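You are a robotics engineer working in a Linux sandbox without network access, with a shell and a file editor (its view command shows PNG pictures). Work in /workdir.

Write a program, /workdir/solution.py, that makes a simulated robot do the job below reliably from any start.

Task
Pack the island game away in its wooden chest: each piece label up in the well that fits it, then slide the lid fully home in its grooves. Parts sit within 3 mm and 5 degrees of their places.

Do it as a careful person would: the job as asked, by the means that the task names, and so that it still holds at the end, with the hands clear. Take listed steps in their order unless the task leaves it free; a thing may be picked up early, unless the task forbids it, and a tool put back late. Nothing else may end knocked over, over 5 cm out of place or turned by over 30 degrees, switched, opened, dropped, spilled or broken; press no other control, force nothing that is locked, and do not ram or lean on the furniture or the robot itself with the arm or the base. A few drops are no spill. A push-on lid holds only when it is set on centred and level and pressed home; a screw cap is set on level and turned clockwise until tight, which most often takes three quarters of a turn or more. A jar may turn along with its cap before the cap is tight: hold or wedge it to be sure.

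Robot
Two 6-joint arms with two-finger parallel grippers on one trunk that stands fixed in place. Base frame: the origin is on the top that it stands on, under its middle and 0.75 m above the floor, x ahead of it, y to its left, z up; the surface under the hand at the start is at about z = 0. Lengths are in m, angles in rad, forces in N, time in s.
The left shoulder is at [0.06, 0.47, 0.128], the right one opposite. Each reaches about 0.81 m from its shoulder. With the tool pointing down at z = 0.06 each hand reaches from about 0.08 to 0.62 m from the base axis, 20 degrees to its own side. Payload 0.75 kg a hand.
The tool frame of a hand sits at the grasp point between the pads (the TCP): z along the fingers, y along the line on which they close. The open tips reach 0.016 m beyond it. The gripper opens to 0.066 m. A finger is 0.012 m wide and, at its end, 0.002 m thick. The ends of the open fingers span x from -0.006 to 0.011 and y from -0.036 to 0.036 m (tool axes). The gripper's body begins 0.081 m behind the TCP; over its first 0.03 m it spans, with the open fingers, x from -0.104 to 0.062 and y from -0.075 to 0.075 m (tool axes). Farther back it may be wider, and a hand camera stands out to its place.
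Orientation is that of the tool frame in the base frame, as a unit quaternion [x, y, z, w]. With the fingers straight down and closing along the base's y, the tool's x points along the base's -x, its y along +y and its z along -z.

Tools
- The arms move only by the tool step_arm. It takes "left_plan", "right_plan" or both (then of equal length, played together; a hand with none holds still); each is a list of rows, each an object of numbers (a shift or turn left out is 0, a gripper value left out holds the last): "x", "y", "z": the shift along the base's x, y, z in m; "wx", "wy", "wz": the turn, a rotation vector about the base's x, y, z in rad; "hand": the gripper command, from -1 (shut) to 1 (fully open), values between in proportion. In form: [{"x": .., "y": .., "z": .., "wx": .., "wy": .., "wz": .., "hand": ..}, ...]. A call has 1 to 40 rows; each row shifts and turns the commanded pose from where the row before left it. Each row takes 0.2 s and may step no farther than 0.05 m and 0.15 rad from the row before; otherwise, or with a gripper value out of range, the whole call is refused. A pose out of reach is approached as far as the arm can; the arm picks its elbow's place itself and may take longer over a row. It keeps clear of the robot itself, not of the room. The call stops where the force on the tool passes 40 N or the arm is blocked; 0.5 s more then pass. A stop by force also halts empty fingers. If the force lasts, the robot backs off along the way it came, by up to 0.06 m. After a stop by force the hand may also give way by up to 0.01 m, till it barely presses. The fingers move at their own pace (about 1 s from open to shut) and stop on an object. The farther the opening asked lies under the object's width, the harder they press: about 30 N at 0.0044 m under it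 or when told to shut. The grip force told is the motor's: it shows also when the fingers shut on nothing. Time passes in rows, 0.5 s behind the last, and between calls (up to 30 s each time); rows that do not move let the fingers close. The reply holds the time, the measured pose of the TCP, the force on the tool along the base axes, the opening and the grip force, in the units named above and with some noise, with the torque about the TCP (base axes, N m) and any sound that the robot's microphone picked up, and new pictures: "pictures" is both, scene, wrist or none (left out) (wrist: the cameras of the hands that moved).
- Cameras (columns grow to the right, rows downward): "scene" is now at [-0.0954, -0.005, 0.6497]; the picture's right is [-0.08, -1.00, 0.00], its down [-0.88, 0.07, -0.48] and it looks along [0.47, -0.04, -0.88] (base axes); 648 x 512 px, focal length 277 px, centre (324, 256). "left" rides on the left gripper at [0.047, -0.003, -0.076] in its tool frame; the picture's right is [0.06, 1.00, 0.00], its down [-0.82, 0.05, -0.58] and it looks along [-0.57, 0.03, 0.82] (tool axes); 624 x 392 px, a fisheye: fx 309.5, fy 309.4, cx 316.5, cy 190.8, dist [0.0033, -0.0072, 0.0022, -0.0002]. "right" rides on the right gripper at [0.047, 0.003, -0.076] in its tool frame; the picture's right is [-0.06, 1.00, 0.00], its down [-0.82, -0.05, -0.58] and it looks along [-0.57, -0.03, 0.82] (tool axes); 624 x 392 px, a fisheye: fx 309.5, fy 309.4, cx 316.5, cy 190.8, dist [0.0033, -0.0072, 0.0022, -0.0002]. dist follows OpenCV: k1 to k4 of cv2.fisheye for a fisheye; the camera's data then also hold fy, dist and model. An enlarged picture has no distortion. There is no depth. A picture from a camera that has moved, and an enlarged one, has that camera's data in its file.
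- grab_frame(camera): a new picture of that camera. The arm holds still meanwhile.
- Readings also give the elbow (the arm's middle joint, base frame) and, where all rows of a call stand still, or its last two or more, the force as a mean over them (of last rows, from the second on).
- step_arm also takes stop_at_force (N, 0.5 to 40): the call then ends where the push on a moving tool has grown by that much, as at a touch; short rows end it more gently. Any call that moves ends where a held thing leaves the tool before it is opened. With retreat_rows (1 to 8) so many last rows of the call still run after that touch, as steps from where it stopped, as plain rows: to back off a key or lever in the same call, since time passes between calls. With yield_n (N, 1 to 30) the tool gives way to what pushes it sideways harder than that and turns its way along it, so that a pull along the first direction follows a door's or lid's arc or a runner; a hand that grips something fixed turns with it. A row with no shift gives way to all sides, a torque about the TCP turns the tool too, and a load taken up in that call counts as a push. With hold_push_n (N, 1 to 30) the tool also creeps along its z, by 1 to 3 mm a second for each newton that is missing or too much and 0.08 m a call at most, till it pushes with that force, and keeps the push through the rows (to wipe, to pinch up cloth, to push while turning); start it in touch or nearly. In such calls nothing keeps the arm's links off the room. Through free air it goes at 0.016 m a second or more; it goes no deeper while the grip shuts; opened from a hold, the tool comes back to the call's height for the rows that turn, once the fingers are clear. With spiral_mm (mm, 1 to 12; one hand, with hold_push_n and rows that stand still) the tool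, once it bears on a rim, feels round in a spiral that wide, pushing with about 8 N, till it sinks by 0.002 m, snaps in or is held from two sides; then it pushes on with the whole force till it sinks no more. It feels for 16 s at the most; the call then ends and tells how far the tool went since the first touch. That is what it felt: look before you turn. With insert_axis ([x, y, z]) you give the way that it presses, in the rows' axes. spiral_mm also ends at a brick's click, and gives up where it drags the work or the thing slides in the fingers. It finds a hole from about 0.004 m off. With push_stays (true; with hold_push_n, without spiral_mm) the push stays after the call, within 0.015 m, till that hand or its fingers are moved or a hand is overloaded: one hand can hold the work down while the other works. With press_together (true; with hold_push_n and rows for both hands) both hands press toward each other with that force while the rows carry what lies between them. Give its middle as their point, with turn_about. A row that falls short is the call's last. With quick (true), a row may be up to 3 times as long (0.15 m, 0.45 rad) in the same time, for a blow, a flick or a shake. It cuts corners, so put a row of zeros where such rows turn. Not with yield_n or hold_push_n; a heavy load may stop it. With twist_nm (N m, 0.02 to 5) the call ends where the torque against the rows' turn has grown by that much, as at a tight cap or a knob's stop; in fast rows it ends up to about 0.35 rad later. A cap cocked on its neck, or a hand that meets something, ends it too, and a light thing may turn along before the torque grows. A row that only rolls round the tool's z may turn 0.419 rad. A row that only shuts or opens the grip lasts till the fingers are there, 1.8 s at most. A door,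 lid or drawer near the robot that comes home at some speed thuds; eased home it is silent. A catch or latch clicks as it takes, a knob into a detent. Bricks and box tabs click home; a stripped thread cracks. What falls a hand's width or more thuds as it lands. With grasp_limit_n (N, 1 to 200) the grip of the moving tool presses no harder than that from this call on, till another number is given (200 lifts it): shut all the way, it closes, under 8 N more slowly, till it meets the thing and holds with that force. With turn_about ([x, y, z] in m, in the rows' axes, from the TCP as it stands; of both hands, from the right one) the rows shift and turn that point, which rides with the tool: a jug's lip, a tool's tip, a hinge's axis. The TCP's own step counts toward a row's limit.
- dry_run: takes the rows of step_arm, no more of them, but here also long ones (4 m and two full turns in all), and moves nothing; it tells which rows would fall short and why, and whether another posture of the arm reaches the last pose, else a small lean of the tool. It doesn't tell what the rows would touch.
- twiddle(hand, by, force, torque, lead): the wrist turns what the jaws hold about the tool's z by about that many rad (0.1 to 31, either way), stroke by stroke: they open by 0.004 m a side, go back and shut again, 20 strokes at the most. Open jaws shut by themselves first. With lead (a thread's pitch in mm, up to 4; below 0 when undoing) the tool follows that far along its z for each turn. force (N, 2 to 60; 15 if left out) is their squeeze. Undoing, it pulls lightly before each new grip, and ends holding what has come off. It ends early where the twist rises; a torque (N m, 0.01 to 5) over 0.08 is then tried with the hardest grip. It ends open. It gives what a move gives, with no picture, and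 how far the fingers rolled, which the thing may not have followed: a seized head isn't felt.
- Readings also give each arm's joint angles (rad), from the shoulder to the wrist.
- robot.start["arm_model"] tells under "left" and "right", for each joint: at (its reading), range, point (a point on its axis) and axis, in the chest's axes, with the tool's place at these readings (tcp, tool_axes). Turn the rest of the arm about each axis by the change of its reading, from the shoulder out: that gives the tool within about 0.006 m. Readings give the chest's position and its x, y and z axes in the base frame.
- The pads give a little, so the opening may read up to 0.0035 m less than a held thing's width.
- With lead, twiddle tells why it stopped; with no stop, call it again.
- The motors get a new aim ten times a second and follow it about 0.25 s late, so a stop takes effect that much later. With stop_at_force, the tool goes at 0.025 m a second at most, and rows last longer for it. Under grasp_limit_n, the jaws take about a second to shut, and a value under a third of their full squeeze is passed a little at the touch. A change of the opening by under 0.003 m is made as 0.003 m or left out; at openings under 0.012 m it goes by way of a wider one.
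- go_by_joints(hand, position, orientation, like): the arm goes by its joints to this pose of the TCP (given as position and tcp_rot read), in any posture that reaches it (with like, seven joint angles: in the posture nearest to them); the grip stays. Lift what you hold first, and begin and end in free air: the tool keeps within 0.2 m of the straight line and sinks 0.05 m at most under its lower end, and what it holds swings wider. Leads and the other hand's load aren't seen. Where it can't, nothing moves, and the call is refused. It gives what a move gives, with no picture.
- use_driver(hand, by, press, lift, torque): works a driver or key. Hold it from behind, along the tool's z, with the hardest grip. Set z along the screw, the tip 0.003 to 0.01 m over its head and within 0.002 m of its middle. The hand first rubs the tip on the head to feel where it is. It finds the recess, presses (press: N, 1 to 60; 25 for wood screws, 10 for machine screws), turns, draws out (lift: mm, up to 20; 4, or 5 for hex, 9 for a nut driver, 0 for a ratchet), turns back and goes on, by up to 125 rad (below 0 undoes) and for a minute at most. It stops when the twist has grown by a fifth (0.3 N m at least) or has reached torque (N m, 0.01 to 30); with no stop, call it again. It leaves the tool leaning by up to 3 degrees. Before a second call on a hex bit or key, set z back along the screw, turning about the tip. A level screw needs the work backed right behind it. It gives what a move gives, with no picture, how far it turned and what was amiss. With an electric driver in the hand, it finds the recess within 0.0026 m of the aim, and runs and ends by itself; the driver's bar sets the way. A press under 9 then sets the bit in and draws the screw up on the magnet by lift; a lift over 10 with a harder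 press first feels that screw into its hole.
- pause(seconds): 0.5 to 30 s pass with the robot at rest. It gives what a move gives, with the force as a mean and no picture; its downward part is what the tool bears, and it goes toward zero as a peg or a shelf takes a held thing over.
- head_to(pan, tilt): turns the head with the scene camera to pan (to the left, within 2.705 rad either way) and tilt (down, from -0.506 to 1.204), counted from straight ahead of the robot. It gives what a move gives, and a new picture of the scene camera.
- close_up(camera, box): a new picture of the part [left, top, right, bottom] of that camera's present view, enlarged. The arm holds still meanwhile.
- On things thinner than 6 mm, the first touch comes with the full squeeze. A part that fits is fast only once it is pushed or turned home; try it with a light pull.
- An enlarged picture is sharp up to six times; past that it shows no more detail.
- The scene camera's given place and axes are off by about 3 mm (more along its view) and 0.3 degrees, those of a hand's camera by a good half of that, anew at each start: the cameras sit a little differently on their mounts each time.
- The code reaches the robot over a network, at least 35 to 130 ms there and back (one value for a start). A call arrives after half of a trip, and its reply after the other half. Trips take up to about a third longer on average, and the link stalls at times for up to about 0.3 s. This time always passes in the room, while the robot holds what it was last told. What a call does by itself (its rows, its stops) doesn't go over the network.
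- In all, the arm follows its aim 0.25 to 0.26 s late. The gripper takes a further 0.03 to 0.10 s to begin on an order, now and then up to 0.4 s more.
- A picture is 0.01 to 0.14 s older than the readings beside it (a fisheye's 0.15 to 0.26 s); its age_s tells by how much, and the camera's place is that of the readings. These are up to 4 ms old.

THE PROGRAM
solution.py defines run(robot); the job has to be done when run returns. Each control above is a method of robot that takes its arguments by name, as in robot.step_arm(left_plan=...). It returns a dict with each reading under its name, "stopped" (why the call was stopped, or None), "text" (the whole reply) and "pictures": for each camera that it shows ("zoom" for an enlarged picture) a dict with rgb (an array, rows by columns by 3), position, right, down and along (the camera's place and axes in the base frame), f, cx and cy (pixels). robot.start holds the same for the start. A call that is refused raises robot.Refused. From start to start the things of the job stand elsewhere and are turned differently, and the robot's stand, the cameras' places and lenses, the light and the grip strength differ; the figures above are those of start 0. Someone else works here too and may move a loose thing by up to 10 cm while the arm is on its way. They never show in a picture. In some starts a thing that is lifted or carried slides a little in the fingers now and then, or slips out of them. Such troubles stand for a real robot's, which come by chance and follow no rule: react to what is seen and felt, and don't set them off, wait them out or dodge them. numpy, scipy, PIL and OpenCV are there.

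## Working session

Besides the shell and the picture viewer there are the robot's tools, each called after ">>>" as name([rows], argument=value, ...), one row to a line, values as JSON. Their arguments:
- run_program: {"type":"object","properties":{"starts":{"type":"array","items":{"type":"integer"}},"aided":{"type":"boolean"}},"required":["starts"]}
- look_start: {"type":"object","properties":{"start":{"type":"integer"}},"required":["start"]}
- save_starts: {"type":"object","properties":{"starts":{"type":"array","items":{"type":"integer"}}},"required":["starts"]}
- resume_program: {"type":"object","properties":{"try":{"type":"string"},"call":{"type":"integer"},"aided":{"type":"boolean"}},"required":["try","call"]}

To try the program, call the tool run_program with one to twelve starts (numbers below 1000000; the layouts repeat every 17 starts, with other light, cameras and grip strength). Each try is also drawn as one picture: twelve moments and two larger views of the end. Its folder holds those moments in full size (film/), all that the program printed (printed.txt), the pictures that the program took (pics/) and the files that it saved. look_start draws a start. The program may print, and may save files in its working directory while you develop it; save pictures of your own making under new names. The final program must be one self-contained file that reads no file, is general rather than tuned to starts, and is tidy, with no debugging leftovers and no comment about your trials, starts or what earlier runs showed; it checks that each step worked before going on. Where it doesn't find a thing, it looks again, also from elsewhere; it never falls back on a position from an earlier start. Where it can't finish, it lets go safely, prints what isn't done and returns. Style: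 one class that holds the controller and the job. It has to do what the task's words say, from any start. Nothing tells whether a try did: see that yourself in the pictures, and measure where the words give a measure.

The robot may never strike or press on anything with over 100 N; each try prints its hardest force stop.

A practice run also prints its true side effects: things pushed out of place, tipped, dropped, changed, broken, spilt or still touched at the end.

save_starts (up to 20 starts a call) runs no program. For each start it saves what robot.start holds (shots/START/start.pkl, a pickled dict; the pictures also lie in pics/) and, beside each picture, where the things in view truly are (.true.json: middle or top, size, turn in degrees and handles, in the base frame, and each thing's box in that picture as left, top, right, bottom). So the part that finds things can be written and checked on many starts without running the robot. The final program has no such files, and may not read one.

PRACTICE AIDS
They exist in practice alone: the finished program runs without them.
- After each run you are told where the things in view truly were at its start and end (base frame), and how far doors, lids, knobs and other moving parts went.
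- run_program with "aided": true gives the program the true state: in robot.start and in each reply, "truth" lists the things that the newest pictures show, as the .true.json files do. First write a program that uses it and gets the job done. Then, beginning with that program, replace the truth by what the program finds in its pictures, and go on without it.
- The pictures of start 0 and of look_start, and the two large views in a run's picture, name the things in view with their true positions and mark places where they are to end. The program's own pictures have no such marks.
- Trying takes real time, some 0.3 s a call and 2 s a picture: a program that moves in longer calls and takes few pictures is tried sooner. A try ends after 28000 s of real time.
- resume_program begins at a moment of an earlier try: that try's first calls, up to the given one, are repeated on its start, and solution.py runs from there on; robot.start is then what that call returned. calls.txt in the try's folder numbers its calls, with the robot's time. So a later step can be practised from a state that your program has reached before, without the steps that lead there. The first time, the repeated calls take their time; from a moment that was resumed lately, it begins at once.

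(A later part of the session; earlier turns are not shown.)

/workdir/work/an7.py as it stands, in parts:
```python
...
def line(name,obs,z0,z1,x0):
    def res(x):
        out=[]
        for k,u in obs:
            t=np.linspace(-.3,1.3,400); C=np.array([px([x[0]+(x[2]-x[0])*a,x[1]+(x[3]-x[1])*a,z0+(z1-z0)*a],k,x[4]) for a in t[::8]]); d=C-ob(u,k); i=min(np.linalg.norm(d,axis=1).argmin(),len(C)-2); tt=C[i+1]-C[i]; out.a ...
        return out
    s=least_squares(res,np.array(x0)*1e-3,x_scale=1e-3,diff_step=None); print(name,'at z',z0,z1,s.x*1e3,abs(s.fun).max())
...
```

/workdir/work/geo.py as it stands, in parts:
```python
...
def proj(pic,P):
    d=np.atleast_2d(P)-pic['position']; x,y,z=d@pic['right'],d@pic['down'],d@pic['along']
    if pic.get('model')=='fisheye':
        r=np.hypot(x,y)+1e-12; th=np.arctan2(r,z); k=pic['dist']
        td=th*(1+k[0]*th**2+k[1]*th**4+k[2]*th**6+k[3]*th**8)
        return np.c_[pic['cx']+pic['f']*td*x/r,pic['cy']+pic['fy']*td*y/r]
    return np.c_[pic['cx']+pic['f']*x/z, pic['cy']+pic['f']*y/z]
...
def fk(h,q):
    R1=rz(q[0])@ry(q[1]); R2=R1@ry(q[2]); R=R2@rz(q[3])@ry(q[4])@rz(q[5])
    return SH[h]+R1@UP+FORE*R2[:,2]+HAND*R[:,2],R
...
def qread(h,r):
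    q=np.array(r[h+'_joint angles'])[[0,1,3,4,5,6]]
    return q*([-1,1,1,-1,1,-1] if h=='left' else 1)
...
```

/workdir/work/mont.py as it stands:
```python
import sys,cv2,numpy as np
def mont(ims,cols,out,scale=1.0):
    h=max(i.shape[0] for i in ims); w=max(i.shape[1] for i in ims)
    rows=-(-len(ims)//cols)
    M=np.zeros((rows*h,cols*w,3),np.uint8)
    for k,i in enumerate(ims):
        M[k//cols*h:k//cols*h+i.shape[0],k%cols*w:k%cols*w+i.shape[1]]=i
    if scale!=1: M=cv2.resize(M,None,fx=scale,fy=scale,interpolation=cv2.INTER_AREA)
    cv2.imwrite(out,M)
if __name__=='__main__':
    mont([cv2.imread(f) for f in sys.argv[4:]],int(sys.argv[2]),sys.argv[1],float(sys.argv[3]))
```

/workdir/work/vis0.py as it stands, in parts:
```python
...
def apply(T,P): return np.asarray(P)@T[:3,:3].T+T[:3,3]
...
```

```bash
cd /workdir; python3 work/mont.py work/a.png 3 0.8 runs/007_start17/pics/00{7,8,9}_zoom.png runs/007_start17/pics/01{0,1,2}_zoom.png; cat work/calchest.py; python3 -c "
import pickle
L=pickle.load(open('runs/007_start17/log.pkl','rb'))
for t in L[-1][1]: print(t)
"
```

```text
import pickle,sys
from vis0 import *
from scipy.optimize import least_squares
from mont import mont
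np.set_printoptions(precision=2,suppress=True,linewidth=200)
A=pickle.load(open('../runs/003_start0/log.pkl','rb')); B=pickle.load(open('../runs/004_start0/log.pkl','rb'))
par=dict(map=[-50,36,87,47],ship=[-71,-35,39,57],tide=[-24,-34,24,65],pawn=[24,-36,43,43],coin=[75,-36,37],dice=[71,36,49],timer=[21,37,27],ins=[20.],floor=[7.],inner=[105,75.],sill=[53.],lip=[75.,105.])
def seg(a,b,n):
    a,b=np.array(a,float),np.array(b,float); t=(np.arange(n)+.5)/n*0.9+0.05
    return a+t[:,None]*(b-a),np.tile((b-a)/np.linalg.norm(b-a),(n,1))
def rect(cx,cy,sx,sy,z,n):
    c=[(cx-sx/2,cy-sy/2,z),(cx+sx/2,cy-sy/2,z),(cx+sx/2,cy+sy/2,z),(cx-sx/2,cy+sy/2,z)]
    return [seg(c[i],c[(i+1)%4],n) for i in range(4)]
def circ(cx,cy,d,z,n):
    a=np.arange(n)*2*np.pi/n
    return [(np.c_[cx+d/2*np.cos(a),cy+d/2*np.sin(a),a*0+z],np.c_[-np.sin(a),np.cos(a),a*0])]
def model(p):
    E=[]
    for k in ('map','ship','tide','pawn'): E+=[(k,e) for e in rect(*p[k],p['ins'][0],8)]
    for k in ('coin','dice','timer'): E+=[(k,e) for e in circ(*p[k],p['ins'][0],24)]
    for k in ('map','ship','tide','pawn'): E+=[('fl'+k,e) for e in rect(*p[k],p['floor'][0],6)]
    E+=[('inner',e) for e in rect(0,0,2*p['inner'][0],2*p['inner'][1],p['ins'][0],20)]
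    E+=[('foot',e) for e in rect(0,0,226,166,0,16)]
    for s in (1,-1):
        E+=[('top',seg((-113,83*s,64),(113,83*s,64),24)),('lip',seg((-105,p['lip'][0]*s,64),(113,p['lip'][0]*s,64),24))]
    E+=[('top',seg((-113,-83,64),(-113,83,64),16)),('lip',seg((-p['lip'][1],-75,64),(-p['lip'][1],75,64),16))]
    E+=[('sill',seg((x,-75,p['sill'][0]),(x,75,p['sill'][0]),16)) for x in (113,p['inner'][0])]
    return np.vstack([e[0] for k,e in E])*MM,np.vstack([e[1] for k,e in E]),np.concatenate([[k]*len(e[0]) for k,e in E])
def solids(p):
    s=[box(-113,113,75,83,0,64),box(-113,113,-83,-75,0,64),box(-113,-105,-83,83,0,64),box(105,113,-83,83,0,p['sill'][0])]
    return [b*[1,1,1,MM] for b in s]
def visible(v,T,P,K,p):
    eye=inv(T)[:3,3]; ok=~hidden(eye,P,solids(p)); uv=v.pixels(apply(T,P)); h,w=v.rgb.shape[:2]
    ok&=(uv>6).all(1)&(uv[:,0]<w-6)&(uv[:,1]<h-6)&(apply(T,P)[:,2]>0.01)
    for k in ('map','ship','tide','pawn'):
        m=K=='fl'+k; t=(p['ins'][0]*MM-P[m,2])/(eye[2]-P[m,2]); X=(P[m]+(eye-P[m])*t[:,None])/MM
        ok[m]&=(abs(X[:,0]-p[k][0])<p[k][2]/2-1.5)&(abs(X[:,1]-p[k][1])<p[k][3]/2-1.5)
    if v.fingers is not None:
        u=np.clip(uv,0,[w-1,h-1]).astype(int); ok&=~v.fingers[u[:,1],u[:,0]]
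    return ok
fm=np.zeros((392,624),np.uint8)
cv2.fillPoly(fm,[np.array([[0,190],[220,122],[228,152],[168,392],[0,392]]),np.array([[624,160],[410,110],[407,142],[478,392],[624,392]])],1)
fish=View(A[4][1]['pictures']['right'])
def mk(pic,wrist,ref=None):
    v=View(pic); v.fingers=None
    if wrist:
        h,w=v.rgb.shape[:2]
        if v.fish: v.fingers=fm>0
        else:
            ref=View(ref); g=np.stack(np.meshgrid(np.arange(w),np.arange(h)),-1).reshape(-1,2)
            u=ref.pixels(v.rays(g)@(inv(ref.pose)@v.pose)[:3,:3].T); u=np.clip(u,0,[623,391]).astype(int)
            v.fingers=fm[u[:,1],u[:,0]].reshape(h,w)>0
    return v
TC=pose(Rotation.from_euler('z',-91,degrees=True).as_matrix(),[0.325,-0.043,0])
V=[mk(A[1][1]['pictures']['zoom'],False)]
for Lg,i in ((A,5),(A,8),(A,10),(B,9),(B,11),(B,13)): V.append(mk(Lg[i][1]['pictures']['zoom'],True,Lg[i-1][1]['pictures']['right']))
for Lg,i in ((A,4),(A,6),(A,7),(A,9),(B,8),(B,10),(B,12)): V.append(mk(Lg[i][1]['pictures']['right'],True))
def coarse(v,T,P,D,K):
    ok=visible(v,T,P,K,par)&np.isin(K,['map','ship','tide','pawn','coin','dice','timer','inner'])
    P,D=P[ok],D[ok]; N=np.cross(D,[0,0,1.])*np.where(K[ok]=='inner',-1,1)[:,None]
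    g=cv2.GaussianBlur(np.log(v.rgb.mean(2)+10),(0,0),v.pic['f']*0.006)
    best=(-9,None); Pa,Pb=apply(T,P+N*.002),apply(T,P-N*.002); h,w=g.shape
    for rz in np.arange(-6,7,2):
      a=np.arange(-7,7.1,0.5); rv=np.radians(np.stack(np.meshgrid(a,a,[rz]),-1).reshape(-1,3)); R=Rotation.from_rotvec(rv).as_matrix()
      val=[]
      for Q in (Pa,Pb):
        u=np.clip(v.pixels(np.einsum('kij,nj->kni',R,Q)),0,[w-1,h-1]).astype(int); val.append(g[u[...,1],u[...,0]])
      s=np.clip(val[0]-val[1],-.3,.3).mean(1)
      if s.max()>best[0]: best=(s.max(),R[s.argmax()])
    return pose(best[1])@T
P,D,K=model(par)
Ts=[coarse(v,inv(v.pose)@TC,P,D,K) for v in V]
keys=list(par); pack=lambda p:np.concatenate([p[k] for k in keys]).astype(float)
def unpack(x):
    o={};i=0
    for k in keys: o[k]=list(x[i:i+len(par[k])]); i+=len(par[k])
    return o
for it,(reach,free) in enumerate([(10,0),(8,0),(7,1),(6,1),(5,1),(4,1),(3,1),(2,1),(2,1)]):
    P,D,K=model(par); obs=[]
    for v,T in zip(V,Ts):
        ok=visible(v,T,P,K,par); n,tg,st=measure(v,T,P[ok],D[ok],reach*(1 if v.fish else 1.5)); m=st>4
        obs.append((np.nonzero(ok)[0][m],n[m],tg[m]))
    x0=pack(par); n0=len(x0)
    def res(x):
        P=model(unpack(x[:n0]))[0]
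        return np.concatenate([((v.pixels(apply(T@twist(x[n0+6*j:n0+6*j+6]*1e-3),P[i]))-tg)*n).sum(1)*(0.5 if v.fish else 1) for j,(v,T,(i,n,tg)) in enumerate(zip(V,Ts,obs))]+[(x[:n0]-x0)*(0.05 if free else 100)])
    s=least_squares(res,np.r_[x0,np.zeros(6*len(V))],loss='cauchy',f_scale=reach/6,max_nfev=8)
    par=unpack(s.x[:n0]); Ts=[T@twist(s.x[n0+6*j:n0+6*j+6]*1e-3) for j,T in enumerate(Ts)]
print(np.median(abs(s.fun)))
for k in par: print(k,np.array(par[k]))
ims=[]; P,D,K=model(par)
for v,T in zip(V,Ts):
    true=TC@inv(T); e=inv(true)@v.pose
    print('pos',(true[:3,3]-v.pose[:3,3])*1e3,'rot',np.degrees(Rotation.from_matrix(true[:3,:3]@v.pose[:3,:3].T).as_rotvec()))
    im=v.pic['rgb'][:,:,::-1].copy(); ok=visible(v,T,P,K,par)
    for u in v.pixels(apply(T,P[ok])): cv2.circle(im,(int(round(u[0])),int(round(u[1]))),1,(0,255,0),-1)
    ims.append(im)
mont([ims[i] for i in (0,1,3,5)],2,'a.png')
pickle.dump((par,Ts),open('chest.pkl','wb'))
{'name': 'wooden game chest', 'centre': [0.325, -0.044, 0.032], 'size': [0.226, 0.166, 0.064], 'yaw': -91.0, 'tilt': 0, 'foot_top_z': [0.0, 0.064]}
{'name': 'map tile box', 'centre': [0.572, 0.059, 0.02], 'size': [0.084, 0.044, 0.04], 'yaw': -177.0, 'tilt': 0, 'foot_top_z': [0.0, 0.04]}
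{'name': 'dice cup', 'centre': [0.159, 0.189, 0.022], 'size': [0.046, 0.046, 0.043], 'yaw': 34.0, 'tilt': 0, 'foot_top_z': [0.0, 0.043]}
{'name': 'sand timer', 'centre': [0.007, -0.151, 0.022], 'size': [0.024, 0.024, 0.044], 'yaw': -1.0, 'tilt': 0, 'foot_top_z': [0.0, 0.044]}
{'name': 'ship box', 'centre': [0.343, 0.315, 0.023], 'size': [0.036, 0.054, 0.036], 'yaw': 171.0, 'tilt': 0, 'foot_top_z': [0.005, 0.041]}
{'name': 'tide card box', 'centre': [0.552, 0.335, 0.022], 'size': [0.021, 0.062, 0.044], 'yaw': -167.0, 'tilt': 0, 'foot_top_z': [0.0, 0.044]}
{'name': 'pawn box', 'centre': [0.254, 0.191, 0.022], 'size': [0.04, 0.04, 0.034], 'yaw': -111.0, 'tilt': 0, 'foot_top_z': [0.005, 0.039]}
{'name': 'coin tin', 'centre': [0.252, -0.354, 0.021], 'size': [0.034, 0.034, 0.032], 'yaw': 16.0, 'tilt': 0, 'foot_top_z': [0.005, 0.037]}
{'name': 'sliding lid', 'centre': [0.413, -0.347, 0.017], 'size': [0.221, 0.156, 0.024], 'yaw': -70.0, 'tilt': 0, 'foot_top_z': [0.005, 0.029]}
{'name': 'parts tray', 'centre': [0.34, 0.245, 0.006], 'size': [0.27, 0.29, 0.012], 'yaw': -90.0, 'tilt': 0, 'foot_top_z': [0.0, 0.012]}
{'name': 'parts tray', 'centre': [0.368, -0.363, 0.006], 'size': [0.27, 0.29, 0.012], 'yaw': -70.0, 'tilt': 0, 'foot_top_z': [0.0, 0.012]}
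```

View /workdir/work/a.png

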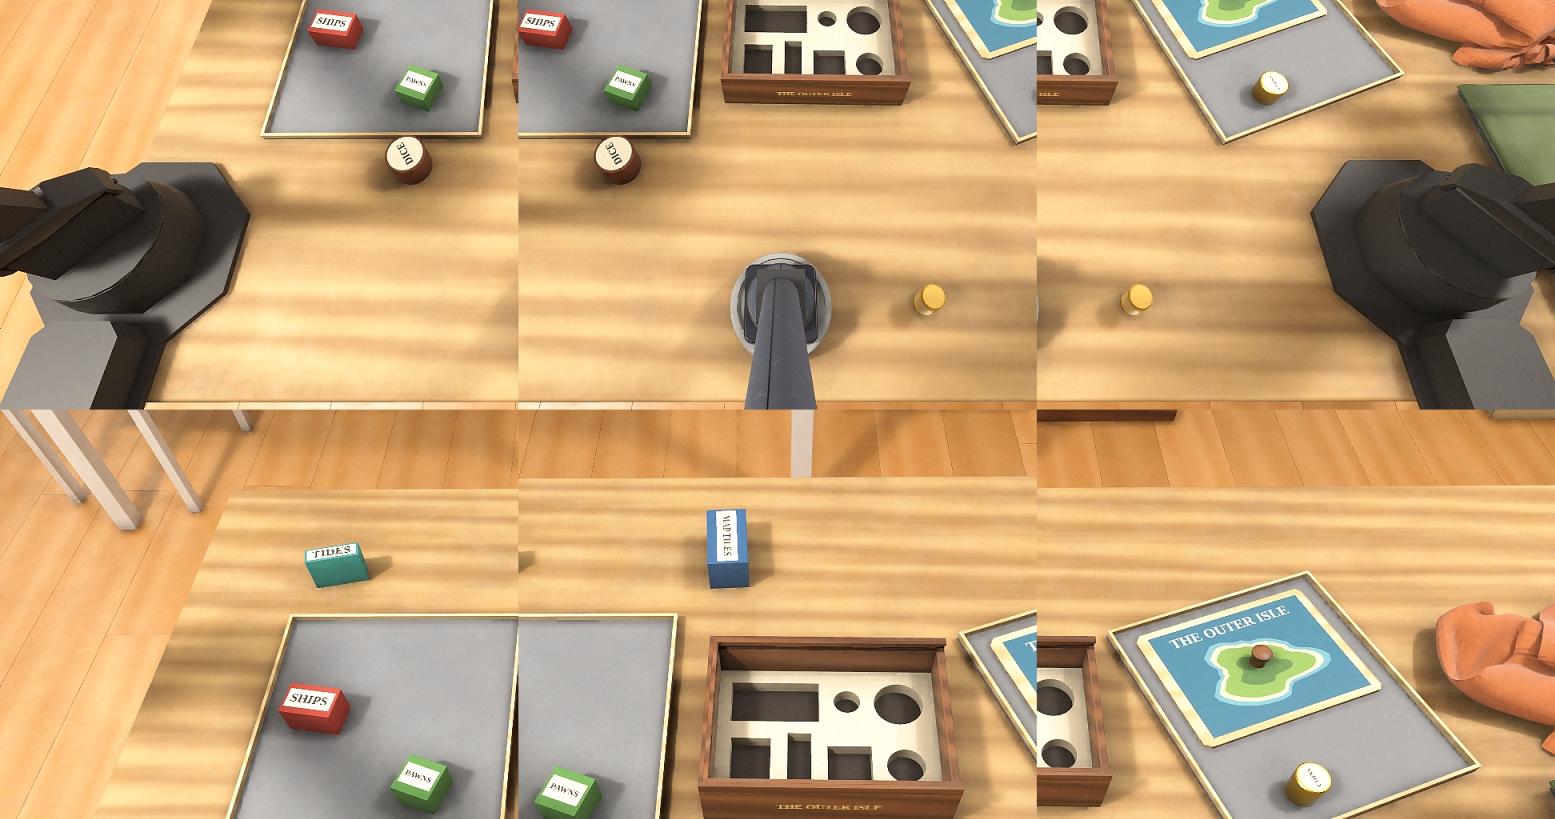

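```bash
cd /workdir; python3 work/mont.py work/a.png 4 0.6 $(for s in 17 19 21 24 26 27 28 29 31 32 43 56; do echo runs/007_start$s/pics/006_scene.png; done)
```

```text
(no output)
```

View /workdir/work/a.png

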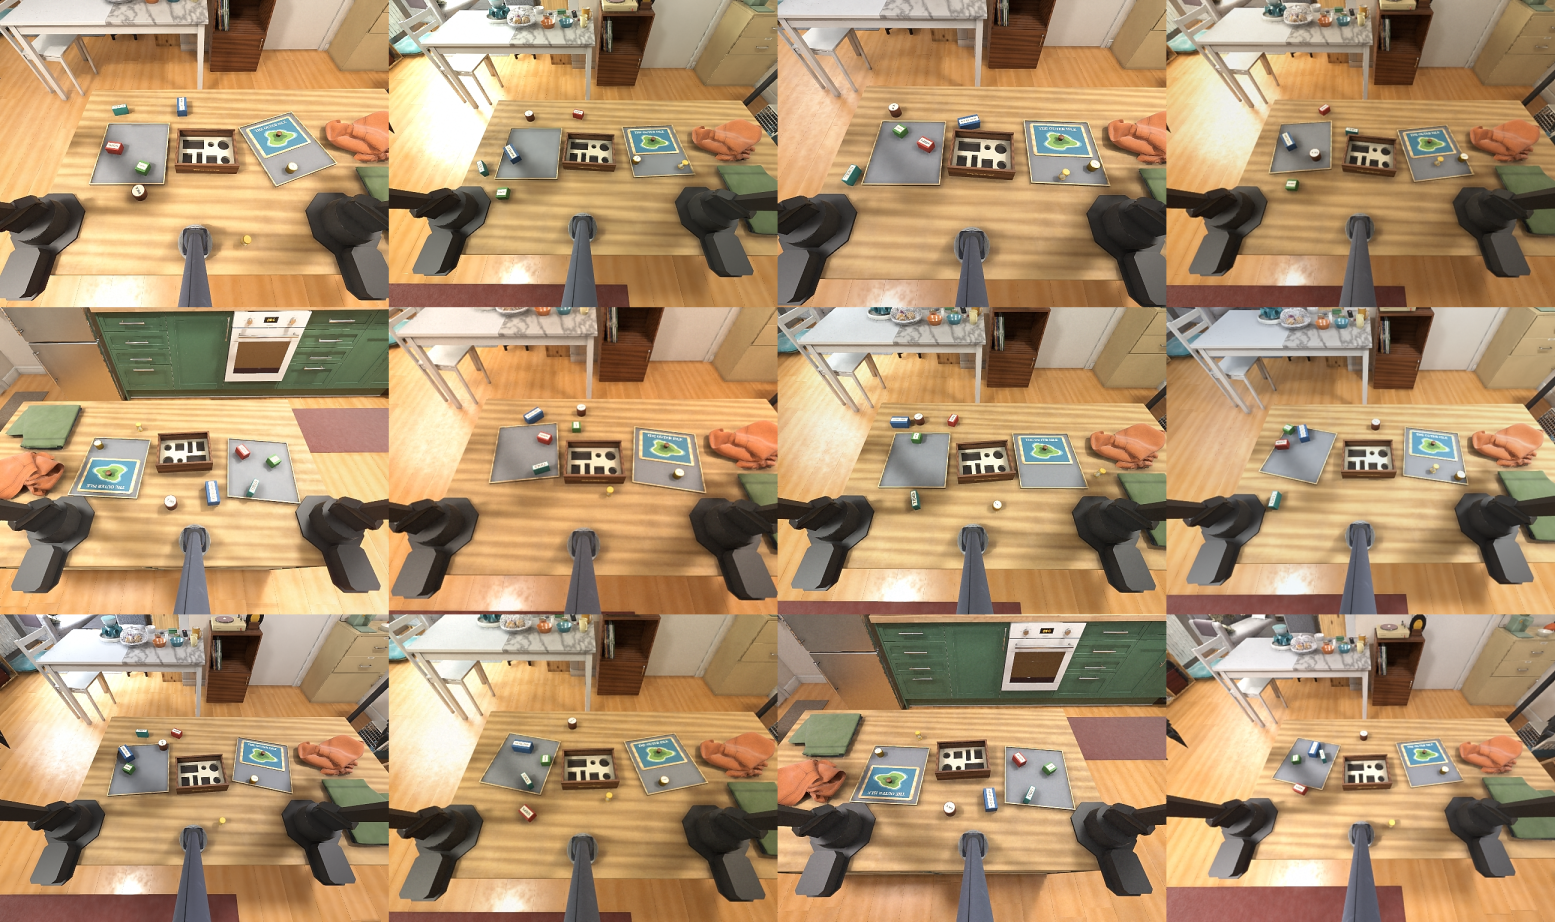

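```bash
cd /workdir; python3 - <<'E'
import pickle,sys
sys.path.insert(0,'work')
from mont import mont
L=pickle.load(open('runs/004_start0/log.pkl','rb'))
ims=[]
for i,(t,r) in enumerate(L):
    print(i,t,list(r.get('pictures',{})))
    if t.startswith('piece') or t.startswith('lid'):
        for k,p in r.get('pictures',{}).items():
            if k=='zoom': ims.append(p['rgb'][:,:,::-1])
mont(ims,5,'work/a.png',0.5)
E
```

```text
0 start ['scene', 'right', 'left']
1 go []
2 go ['scene']
3 finger front ['zoom']
4 go ['scene', 'right']
5 finger front half ['zoom']
6 go ['scene']
7 finger side ['zoom']
8 go ['right']
9 c90 ['zoom']
10 go ['right']
11 c0 ['zoom']
12 go ['right']
13 c-60 ['zoom']
14 go []
15 go ['right']
16 mouth ['zoom']
17 go ['right']
18 mouth ['zoom']
19 go []
20 go ['right']
21 lid lead ['zoom']
22 go ['right']
23 lid lead ['zoom']
24 go []
25 go ['right']
26 lid top ['zoom']
27 go ['right']
28 lid trail ['zoom']
29 go []
30 go []
31 hover coin tin ['right']
32 piece coin tin ['zoom']
33 go []
34 go []
35 hover sand timer ['right']
36 piece sand timer ['zoom']
37 go []
38 go []
39 go []
40 hover ship box ['left']
41 piece ship box ['zoom']
42 go []
43 go []
44 hover pawn box ['left']
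45 piece pawn box ['zoom']
46 go []
47 go []
48 hover dice cup ['left']
49 piece dice cup ['zoom']
50 go []
51 go []
52 hover tide card box ['left']
53 piece tide card box ['zoom']
54 go []
55 go []
56 hover map tile box ['left']
57 piece map tile box ['zoom']
58 go []
59 fine []
60 fine pause []
61 fine []
62 fine []
63 fine []
64 fine []
65 fine []
66 fine []
67 fine []
68 fine []
69 fine []
70 fine []
71 fine []
72 fine []
73 fine []
74 fine []
75 fine []
76 fine []
77 fine []
78 fine []
79 fine []
80 fine []
81 fine []
82 fine []
83 fine []
84 fine []
85 fine []
86 fine []
87 fine []
88 fine []
89 fine []
90 fine []
91 fine []
92 fine []
93 fine []
94 fine []
95 fine []
96 fine []
97 fine []
98 fine []
99 fine []
100 fine []
101 fine []
102 fine []
103 fine []
104 fine []
105 fine []
106 fine []
107 fine []
108 fine []
109 fine []
110 fine []
111 fine []
112 fine []
113 fine []
114 fine []
115 fine []
116 fine []
117 fine []
118 fine []
119 fine []
120 fine []
121 fine []
122 fine []
123 fine []
124 fine []
125 fine []
126 fine []
127 fine []
128 fine []
129 fine []
130 fine []
131 fine []
132 fine []
133 fine []
134 fine []
135 fine []
136 fine []
137 fine []
138 fine []
139 fine []
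140 fine []
141 fine []
142 fine []
143 fine []
144 fine []
```

View /workdir/work/a.png

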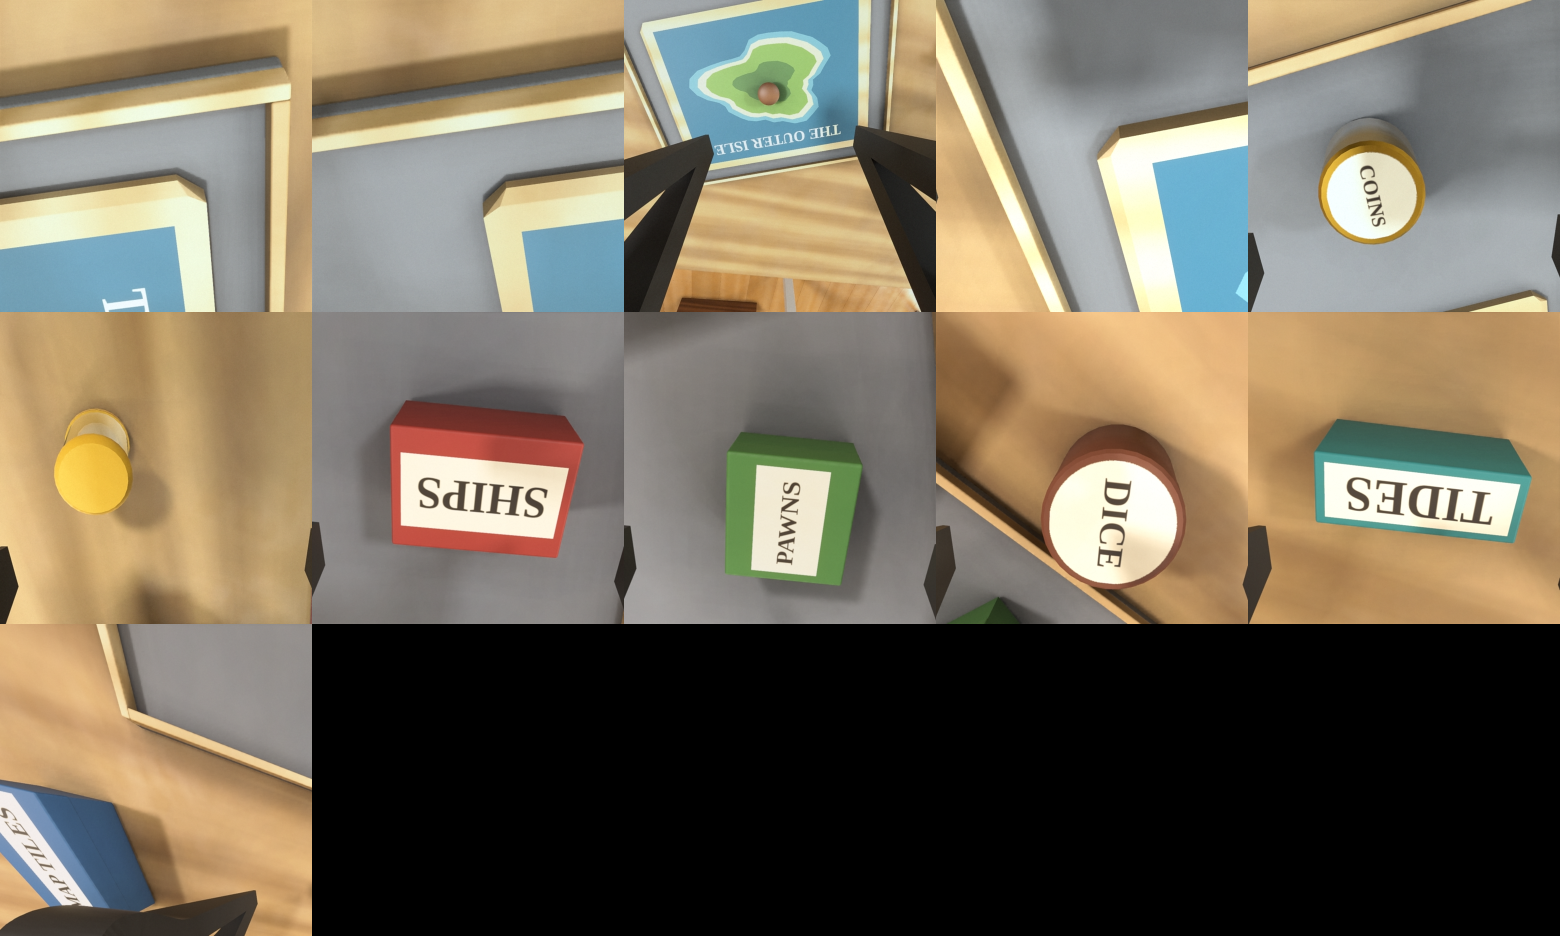

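```bash
cd /workdir; python3 - <<'E'
import pickle,sys,numpy as np
sys.path.insert(0,'work')
from geo import *
np.set_printoptions(precision=4,suppress=True,linewidth=200)
for n in range(17):
    s=pickle.load(open(f'shots/{n}/start.pkl','rb'))
    am=s['arm_model']
    if n==0: print(list(s.keys())); print(am['left'])
    e=[]
    for h in ('left','right'):
        p,R=fk(h,qread(h,s)); e+=list((p-s[h+'_position'])*1e3)
    print(n,s['chest position'],np.round(e,1),s['pictures']['scene']['position'],s['pictures']['scene']['f'], s['pictures']['left']['f'],s['left_position'],s['right_position'])
from mont import mont
L=pickle.load(open('runs/004_start0/log.pkl','rb'))
import cv2
mont([L[3][1]['pictures']['zoom']['rgb'][:,:,::-1],L[7][1]['pictures']['zoom']['rgb'][:,:,::-1],L[6][1]['pictures']['scene']['rgb'][:,:,::-1]],3,'work/a.png',0.8)
E
```

```text
['stopped', 'text', 't', 'left_position', 'left_tcp_rot', 'left_wrist_force', 'left_wrist_torque', 'left_finger_gap', 'left_gripper_force', 'left_joint angles', 'left_elbow', 'right_position', 'right_tcp_rot', 'right_wrist_force', 'right_wrist_torque', 'right_finger_gap', 'right_gripper_force', 'right_joint angles', 'right_elbow', 'chest position', 'chest axes', 'head pan, tilt', 'pictures', 'arm_model']
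{'at': [0.85992, 0.02548, 0.0, 1.33902, -0.00035, 1.78809, 0.85835], 'range': [[-3.05433, 3.05433], [-1.81514, 1.22173], [0.0, 0.0], [0.03491, 3.10669], [-3.05433, 3.05433], [-1.8326, 2.19911], [-3.05433, 3.05433]], 'point': [[0.06, 0.47, -0.048], [0.06, 0.47, 0.0], [0.06, 0.47, 0.0], [0.1038, 0.4191, 0.2984], [0.2316, 0.2707, 0.3394], [0.2954, 0.1966, 0.3599], [0.2947, 0.1975, 0.2551]], 'axis': [[0.0, 0.0, -1.0], [0.7578, 0.6525, 0.0], [0.0, 0.0, 0.0], [0.7578, 0.6525, 0.0], [-0.6386, 0.7417, -0.2048], [0.7578, 0.6525, 0.0003], [0.007, -0.0086, 0.9999]], 'slides': [False, False, False, False, False, False, False], 'tcp': [0.2941, 0.1983, 0.1601], 'tool_axes': [[-1.0, 0.0006, 0.0062], [0.0007, 1.0, 0.0086], [-0.0062, 0.0086, -0.9999]]}
0 [0.0001, 0.0, 0.1281] [-0.3 -0.1 -0.1 -0.5 -0.1 -0.4] [-0.0954 -0.005   0.6497] 277.1 309.5 [0.2942, 0.1984, 0.288] [0.3479, -0.0671, 0.223]
1 [-0.0001, -0.0001, 0.1279] [ 0.   0.3 -0.4 -0.2  0.1 -0.5] [-0.0946 -0.0028  0.6504] 293.6 309.5 [0.3558, 0.219, 0.2243] [0.3375, -0.1089, 0.2564]
2 [0.0001, 0.0001, 0.128] [-0.1 -0.   0.  -0.1  0.  -0.1] [-0.0828  0.0022  0.6645] 264.1 309.5 [0.324, 0.1429, 0.2235] [0.3261, -0.1383, 0.2758]
3 [-0.0001, 0.0001, 0.128] [ 0.3  0.2  0.2 -0.5  0.7 -0.2] [-0.0887 -0.0086  0.6572] 260.8 309.5 [0.2945, 0.197, 0.293] [0.3413, -0.0943, 0.2231]
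4 [0.0001, 0.0001, 0.1279] [ 0.1  0.2 -0.   0.1 -0.   0.2] [-0.0962 -0.0038  0.6489] 245.8 309.5 [0.3672, 0.2008, 0.2246] [0.3424, -0.0912, 0.2231]
5 [-0.0001, -0.0001, 0.1282] [-0.1 -0.  -0.2  0.3  0.1  0.3] [-0.0939 -0.0051  0.6511] 322.6 309.5 [0.3024, 0.1852, 0.2828] [0.3302, -0.1286, 0.2239]
6 [-0.0, -0.0002, 0.128] [-0.5 -0.1 -0.4 -0.1  0.2 -0.2] [-0.0916 -0.0083  0.654 ] 312.8 309.5 [0.2901, 0.2039, 0.2793] [0.2864, -0.0478, 0.2619]
7 [-0.0002, -0.0002, 0.1281] [-0.3 -0.1  0.2 -0.1 -0.   0.2] [-0.0899 -0.0063  0.6557] 295.3 309.5 [0.3148, 0.1635, 0.2485] [0.2806, -0.0738, 0.2773]
8 [-0.0, 0.0001, 0.128] [-0.2 -0.1  0.1  0.1 -0.   0.7] [-0.088  -0.002   0.6576] 259.0 309.5 [0.3101, 0.1714, 0.2588] [0.3351, -0.1152, 0.2237]
9 [0.0002, 0.0001, 0.128] [ 0.2 -0.3 -0.4 -0.3  0.2  0.1] [-0.1001  0.0129  0.6465] 269.9 309.5 [0.3295, 0.1298, 0.2241] [0.3335, -0.1194, 0.2485]
10 [0.0, 0.0001, 0.128] [-0.  -0.2 -0.1  0.3 -0.  -0.2] [-0.0884 -0.0191  0.6602] 287.7 309.5 [0.3398, 0.1012, 0.2546] [0.3047, -0.1807, 0.2628]
11 [0.0001, 0.0002, 0.1278] [-0.1 -0.1  0.5  0.2  0.1  0.1] [-0.0938 -0.0096  0.6519] 254.9 309.5 [0.2992, 0.1906, 0.3005] [0.2813, -0.0703, 0.2727]
12 [-0.0001, 0.0001, 0.128] [ 0.   0.1 -0.3 -0.1 -0.1 -0.1] [-0.089   0.0015  0.6562] 281.4 309.5 [0.3231, 0.1444, 0.2244] [0.3319, -0.1224, 0.2239]
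13 [0.0, -0.0001, 0.1281] [-0.3 -0.1 -0.5  0.1 -0.1  0.2] [-0.0869  0.0009  0.6589] 276.2 309.5 [0.3187, 0.1556, 0.2246] [0.3235, -0.1445, 0.2239]
14 [-0.0, 0.0, 0.1282] [ 0.3  0.4  0.   0.2 -0.2 -0.7] [-0.0865 -0.0077  0.6597] 266.6 309.5 [0.3605, 0.2116, 0.2245] [0.3423, -0.0911, 0.2235]
15 [-0.0001, 0.0001, 0.1279] [-0.3  0.  -0.7  0.1 -0.1 -0.7] [-0.0913 -0.0146  0.6554] 249.4 309.5 [0.368, 0.1996, 0.2247] [0.3155, -0.1619, 0.2858]
16 [0.0001, -0.0002, 0.1279] [-0.2  0.4 -0.  -0.3  0.4 -0.1] [-0.0897 -0.0033  0.6556] 283.0 309.5 [0.2976, 0.1928, 0.287] [0.3404, -0.0988, 0.2233]
```

View /workdir/work/a.png

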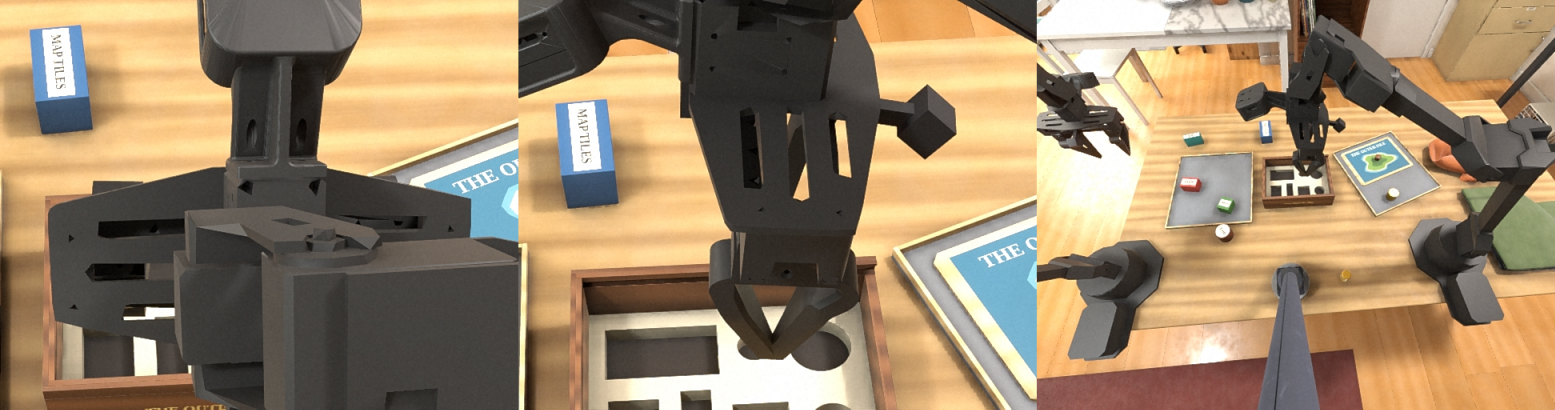

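```bash
cd /workdir; python3 - <<'E'
import pickle,sys,numpy as np,cv2,itertools
sys.path.insert(0,'work')
from geo import *
from mont import mont
L=pickle.load(open('runs/004_start0/log.pkl','rb'))
B=[(-.035,.035,-.075,.075,-.1,-.081),(.035,.065,-.015,.015,-.1,-.072),(-.125,-.05,-.025,.025,-.16,-.09),(-.035,.035,-.035,.035,-.2,-.1)]
ims=[]
r=L[6][1]
for pic,s,crop in ((L[7][1]['pictures']['zoom'],1,None),(r['pictures']['scene'],4,(240,0,440,200))):
    im=pic['rgb'][:,:,::-1].copy()
    if crop: im=cv2.resize(im[crop[1]:crop[3],crop[0]:crop[2]],None,fx=s,fy=s,interpolation=cv2.INTER_CUBIC); im=np.clip(im*1.6,0,255).astype(np.uint8)
    R=Rot.from_quat(r['right_tcp_rot']); p=np.array(r['right_position'])
    for b,c in zip(B,[(0,0,255),(0,255,0),(255,0,0),(0,255,255)]):
        V=np.array(list(itertools.product(b[0:2],b[2:4],b[4:6]))); uv=proj(pic,p+R.apply(V))
        if crop: uv=(uv-crop[:2]+.5)*s
        for i in range(8):
            for k in (1,2,4):
                if not i&k: cv2.line(im,tuple(uv[i].astype(int)),tuple(uv[i|k].astype(int)),c,1)
    ims.append(im)
mont(ims,2,'work/a.png',0.8)
E
```

```text
(no output)
```

View /workdir/work/a.png

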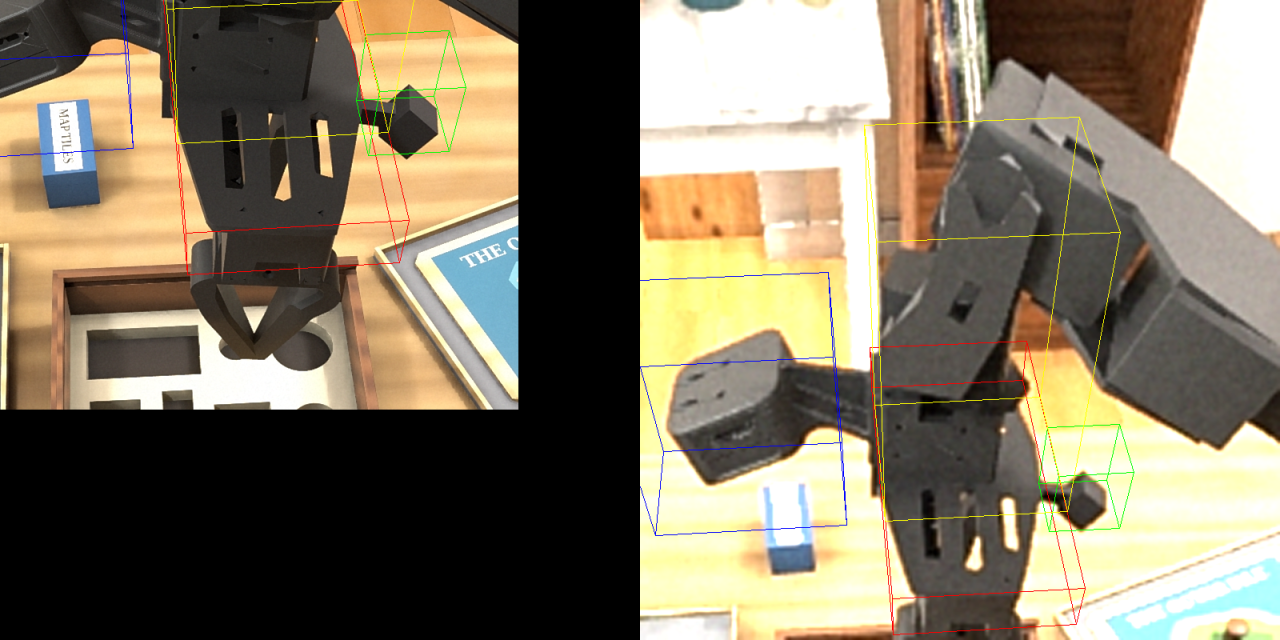

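```bash
cd /workdir; python3 - <<'E'
import pickle,sys,numpy as np,cv2,glob
sys.path.insert(0,'work')
from geo import *
from mont import mont
names=['map tile box','ship box','tide card box','pawn box','dice cup','coin tin','sand timer']
ims=[]
for n in names:
  for d in sorted(glob.glob('runs/007_*')):
    L=pickle.load(open(d+'/log.pkl','rb')); t=[t for t in L[-1][1] if t['name']==n][0]
    best=None
    for tag,r in L:
        if tag!='tile': continue
        p=r['pictures']['zoom']; uv=proj(p,t['centre'])[0]; m=min(uv[0],648-uv[0],uv[1],512-uv[1])
        if best is None or m>best[0]: best=(m,p,uv)
    m,p,uv=best
    ims.append(cv2.getRectSubPix(np.ascontiguousarray(p['rgb'][:,:,::-1]),(128,128),tuple(uv)))
mont(ims,12,'work/a.png',1.0)
E
```

```text
(no output)
```

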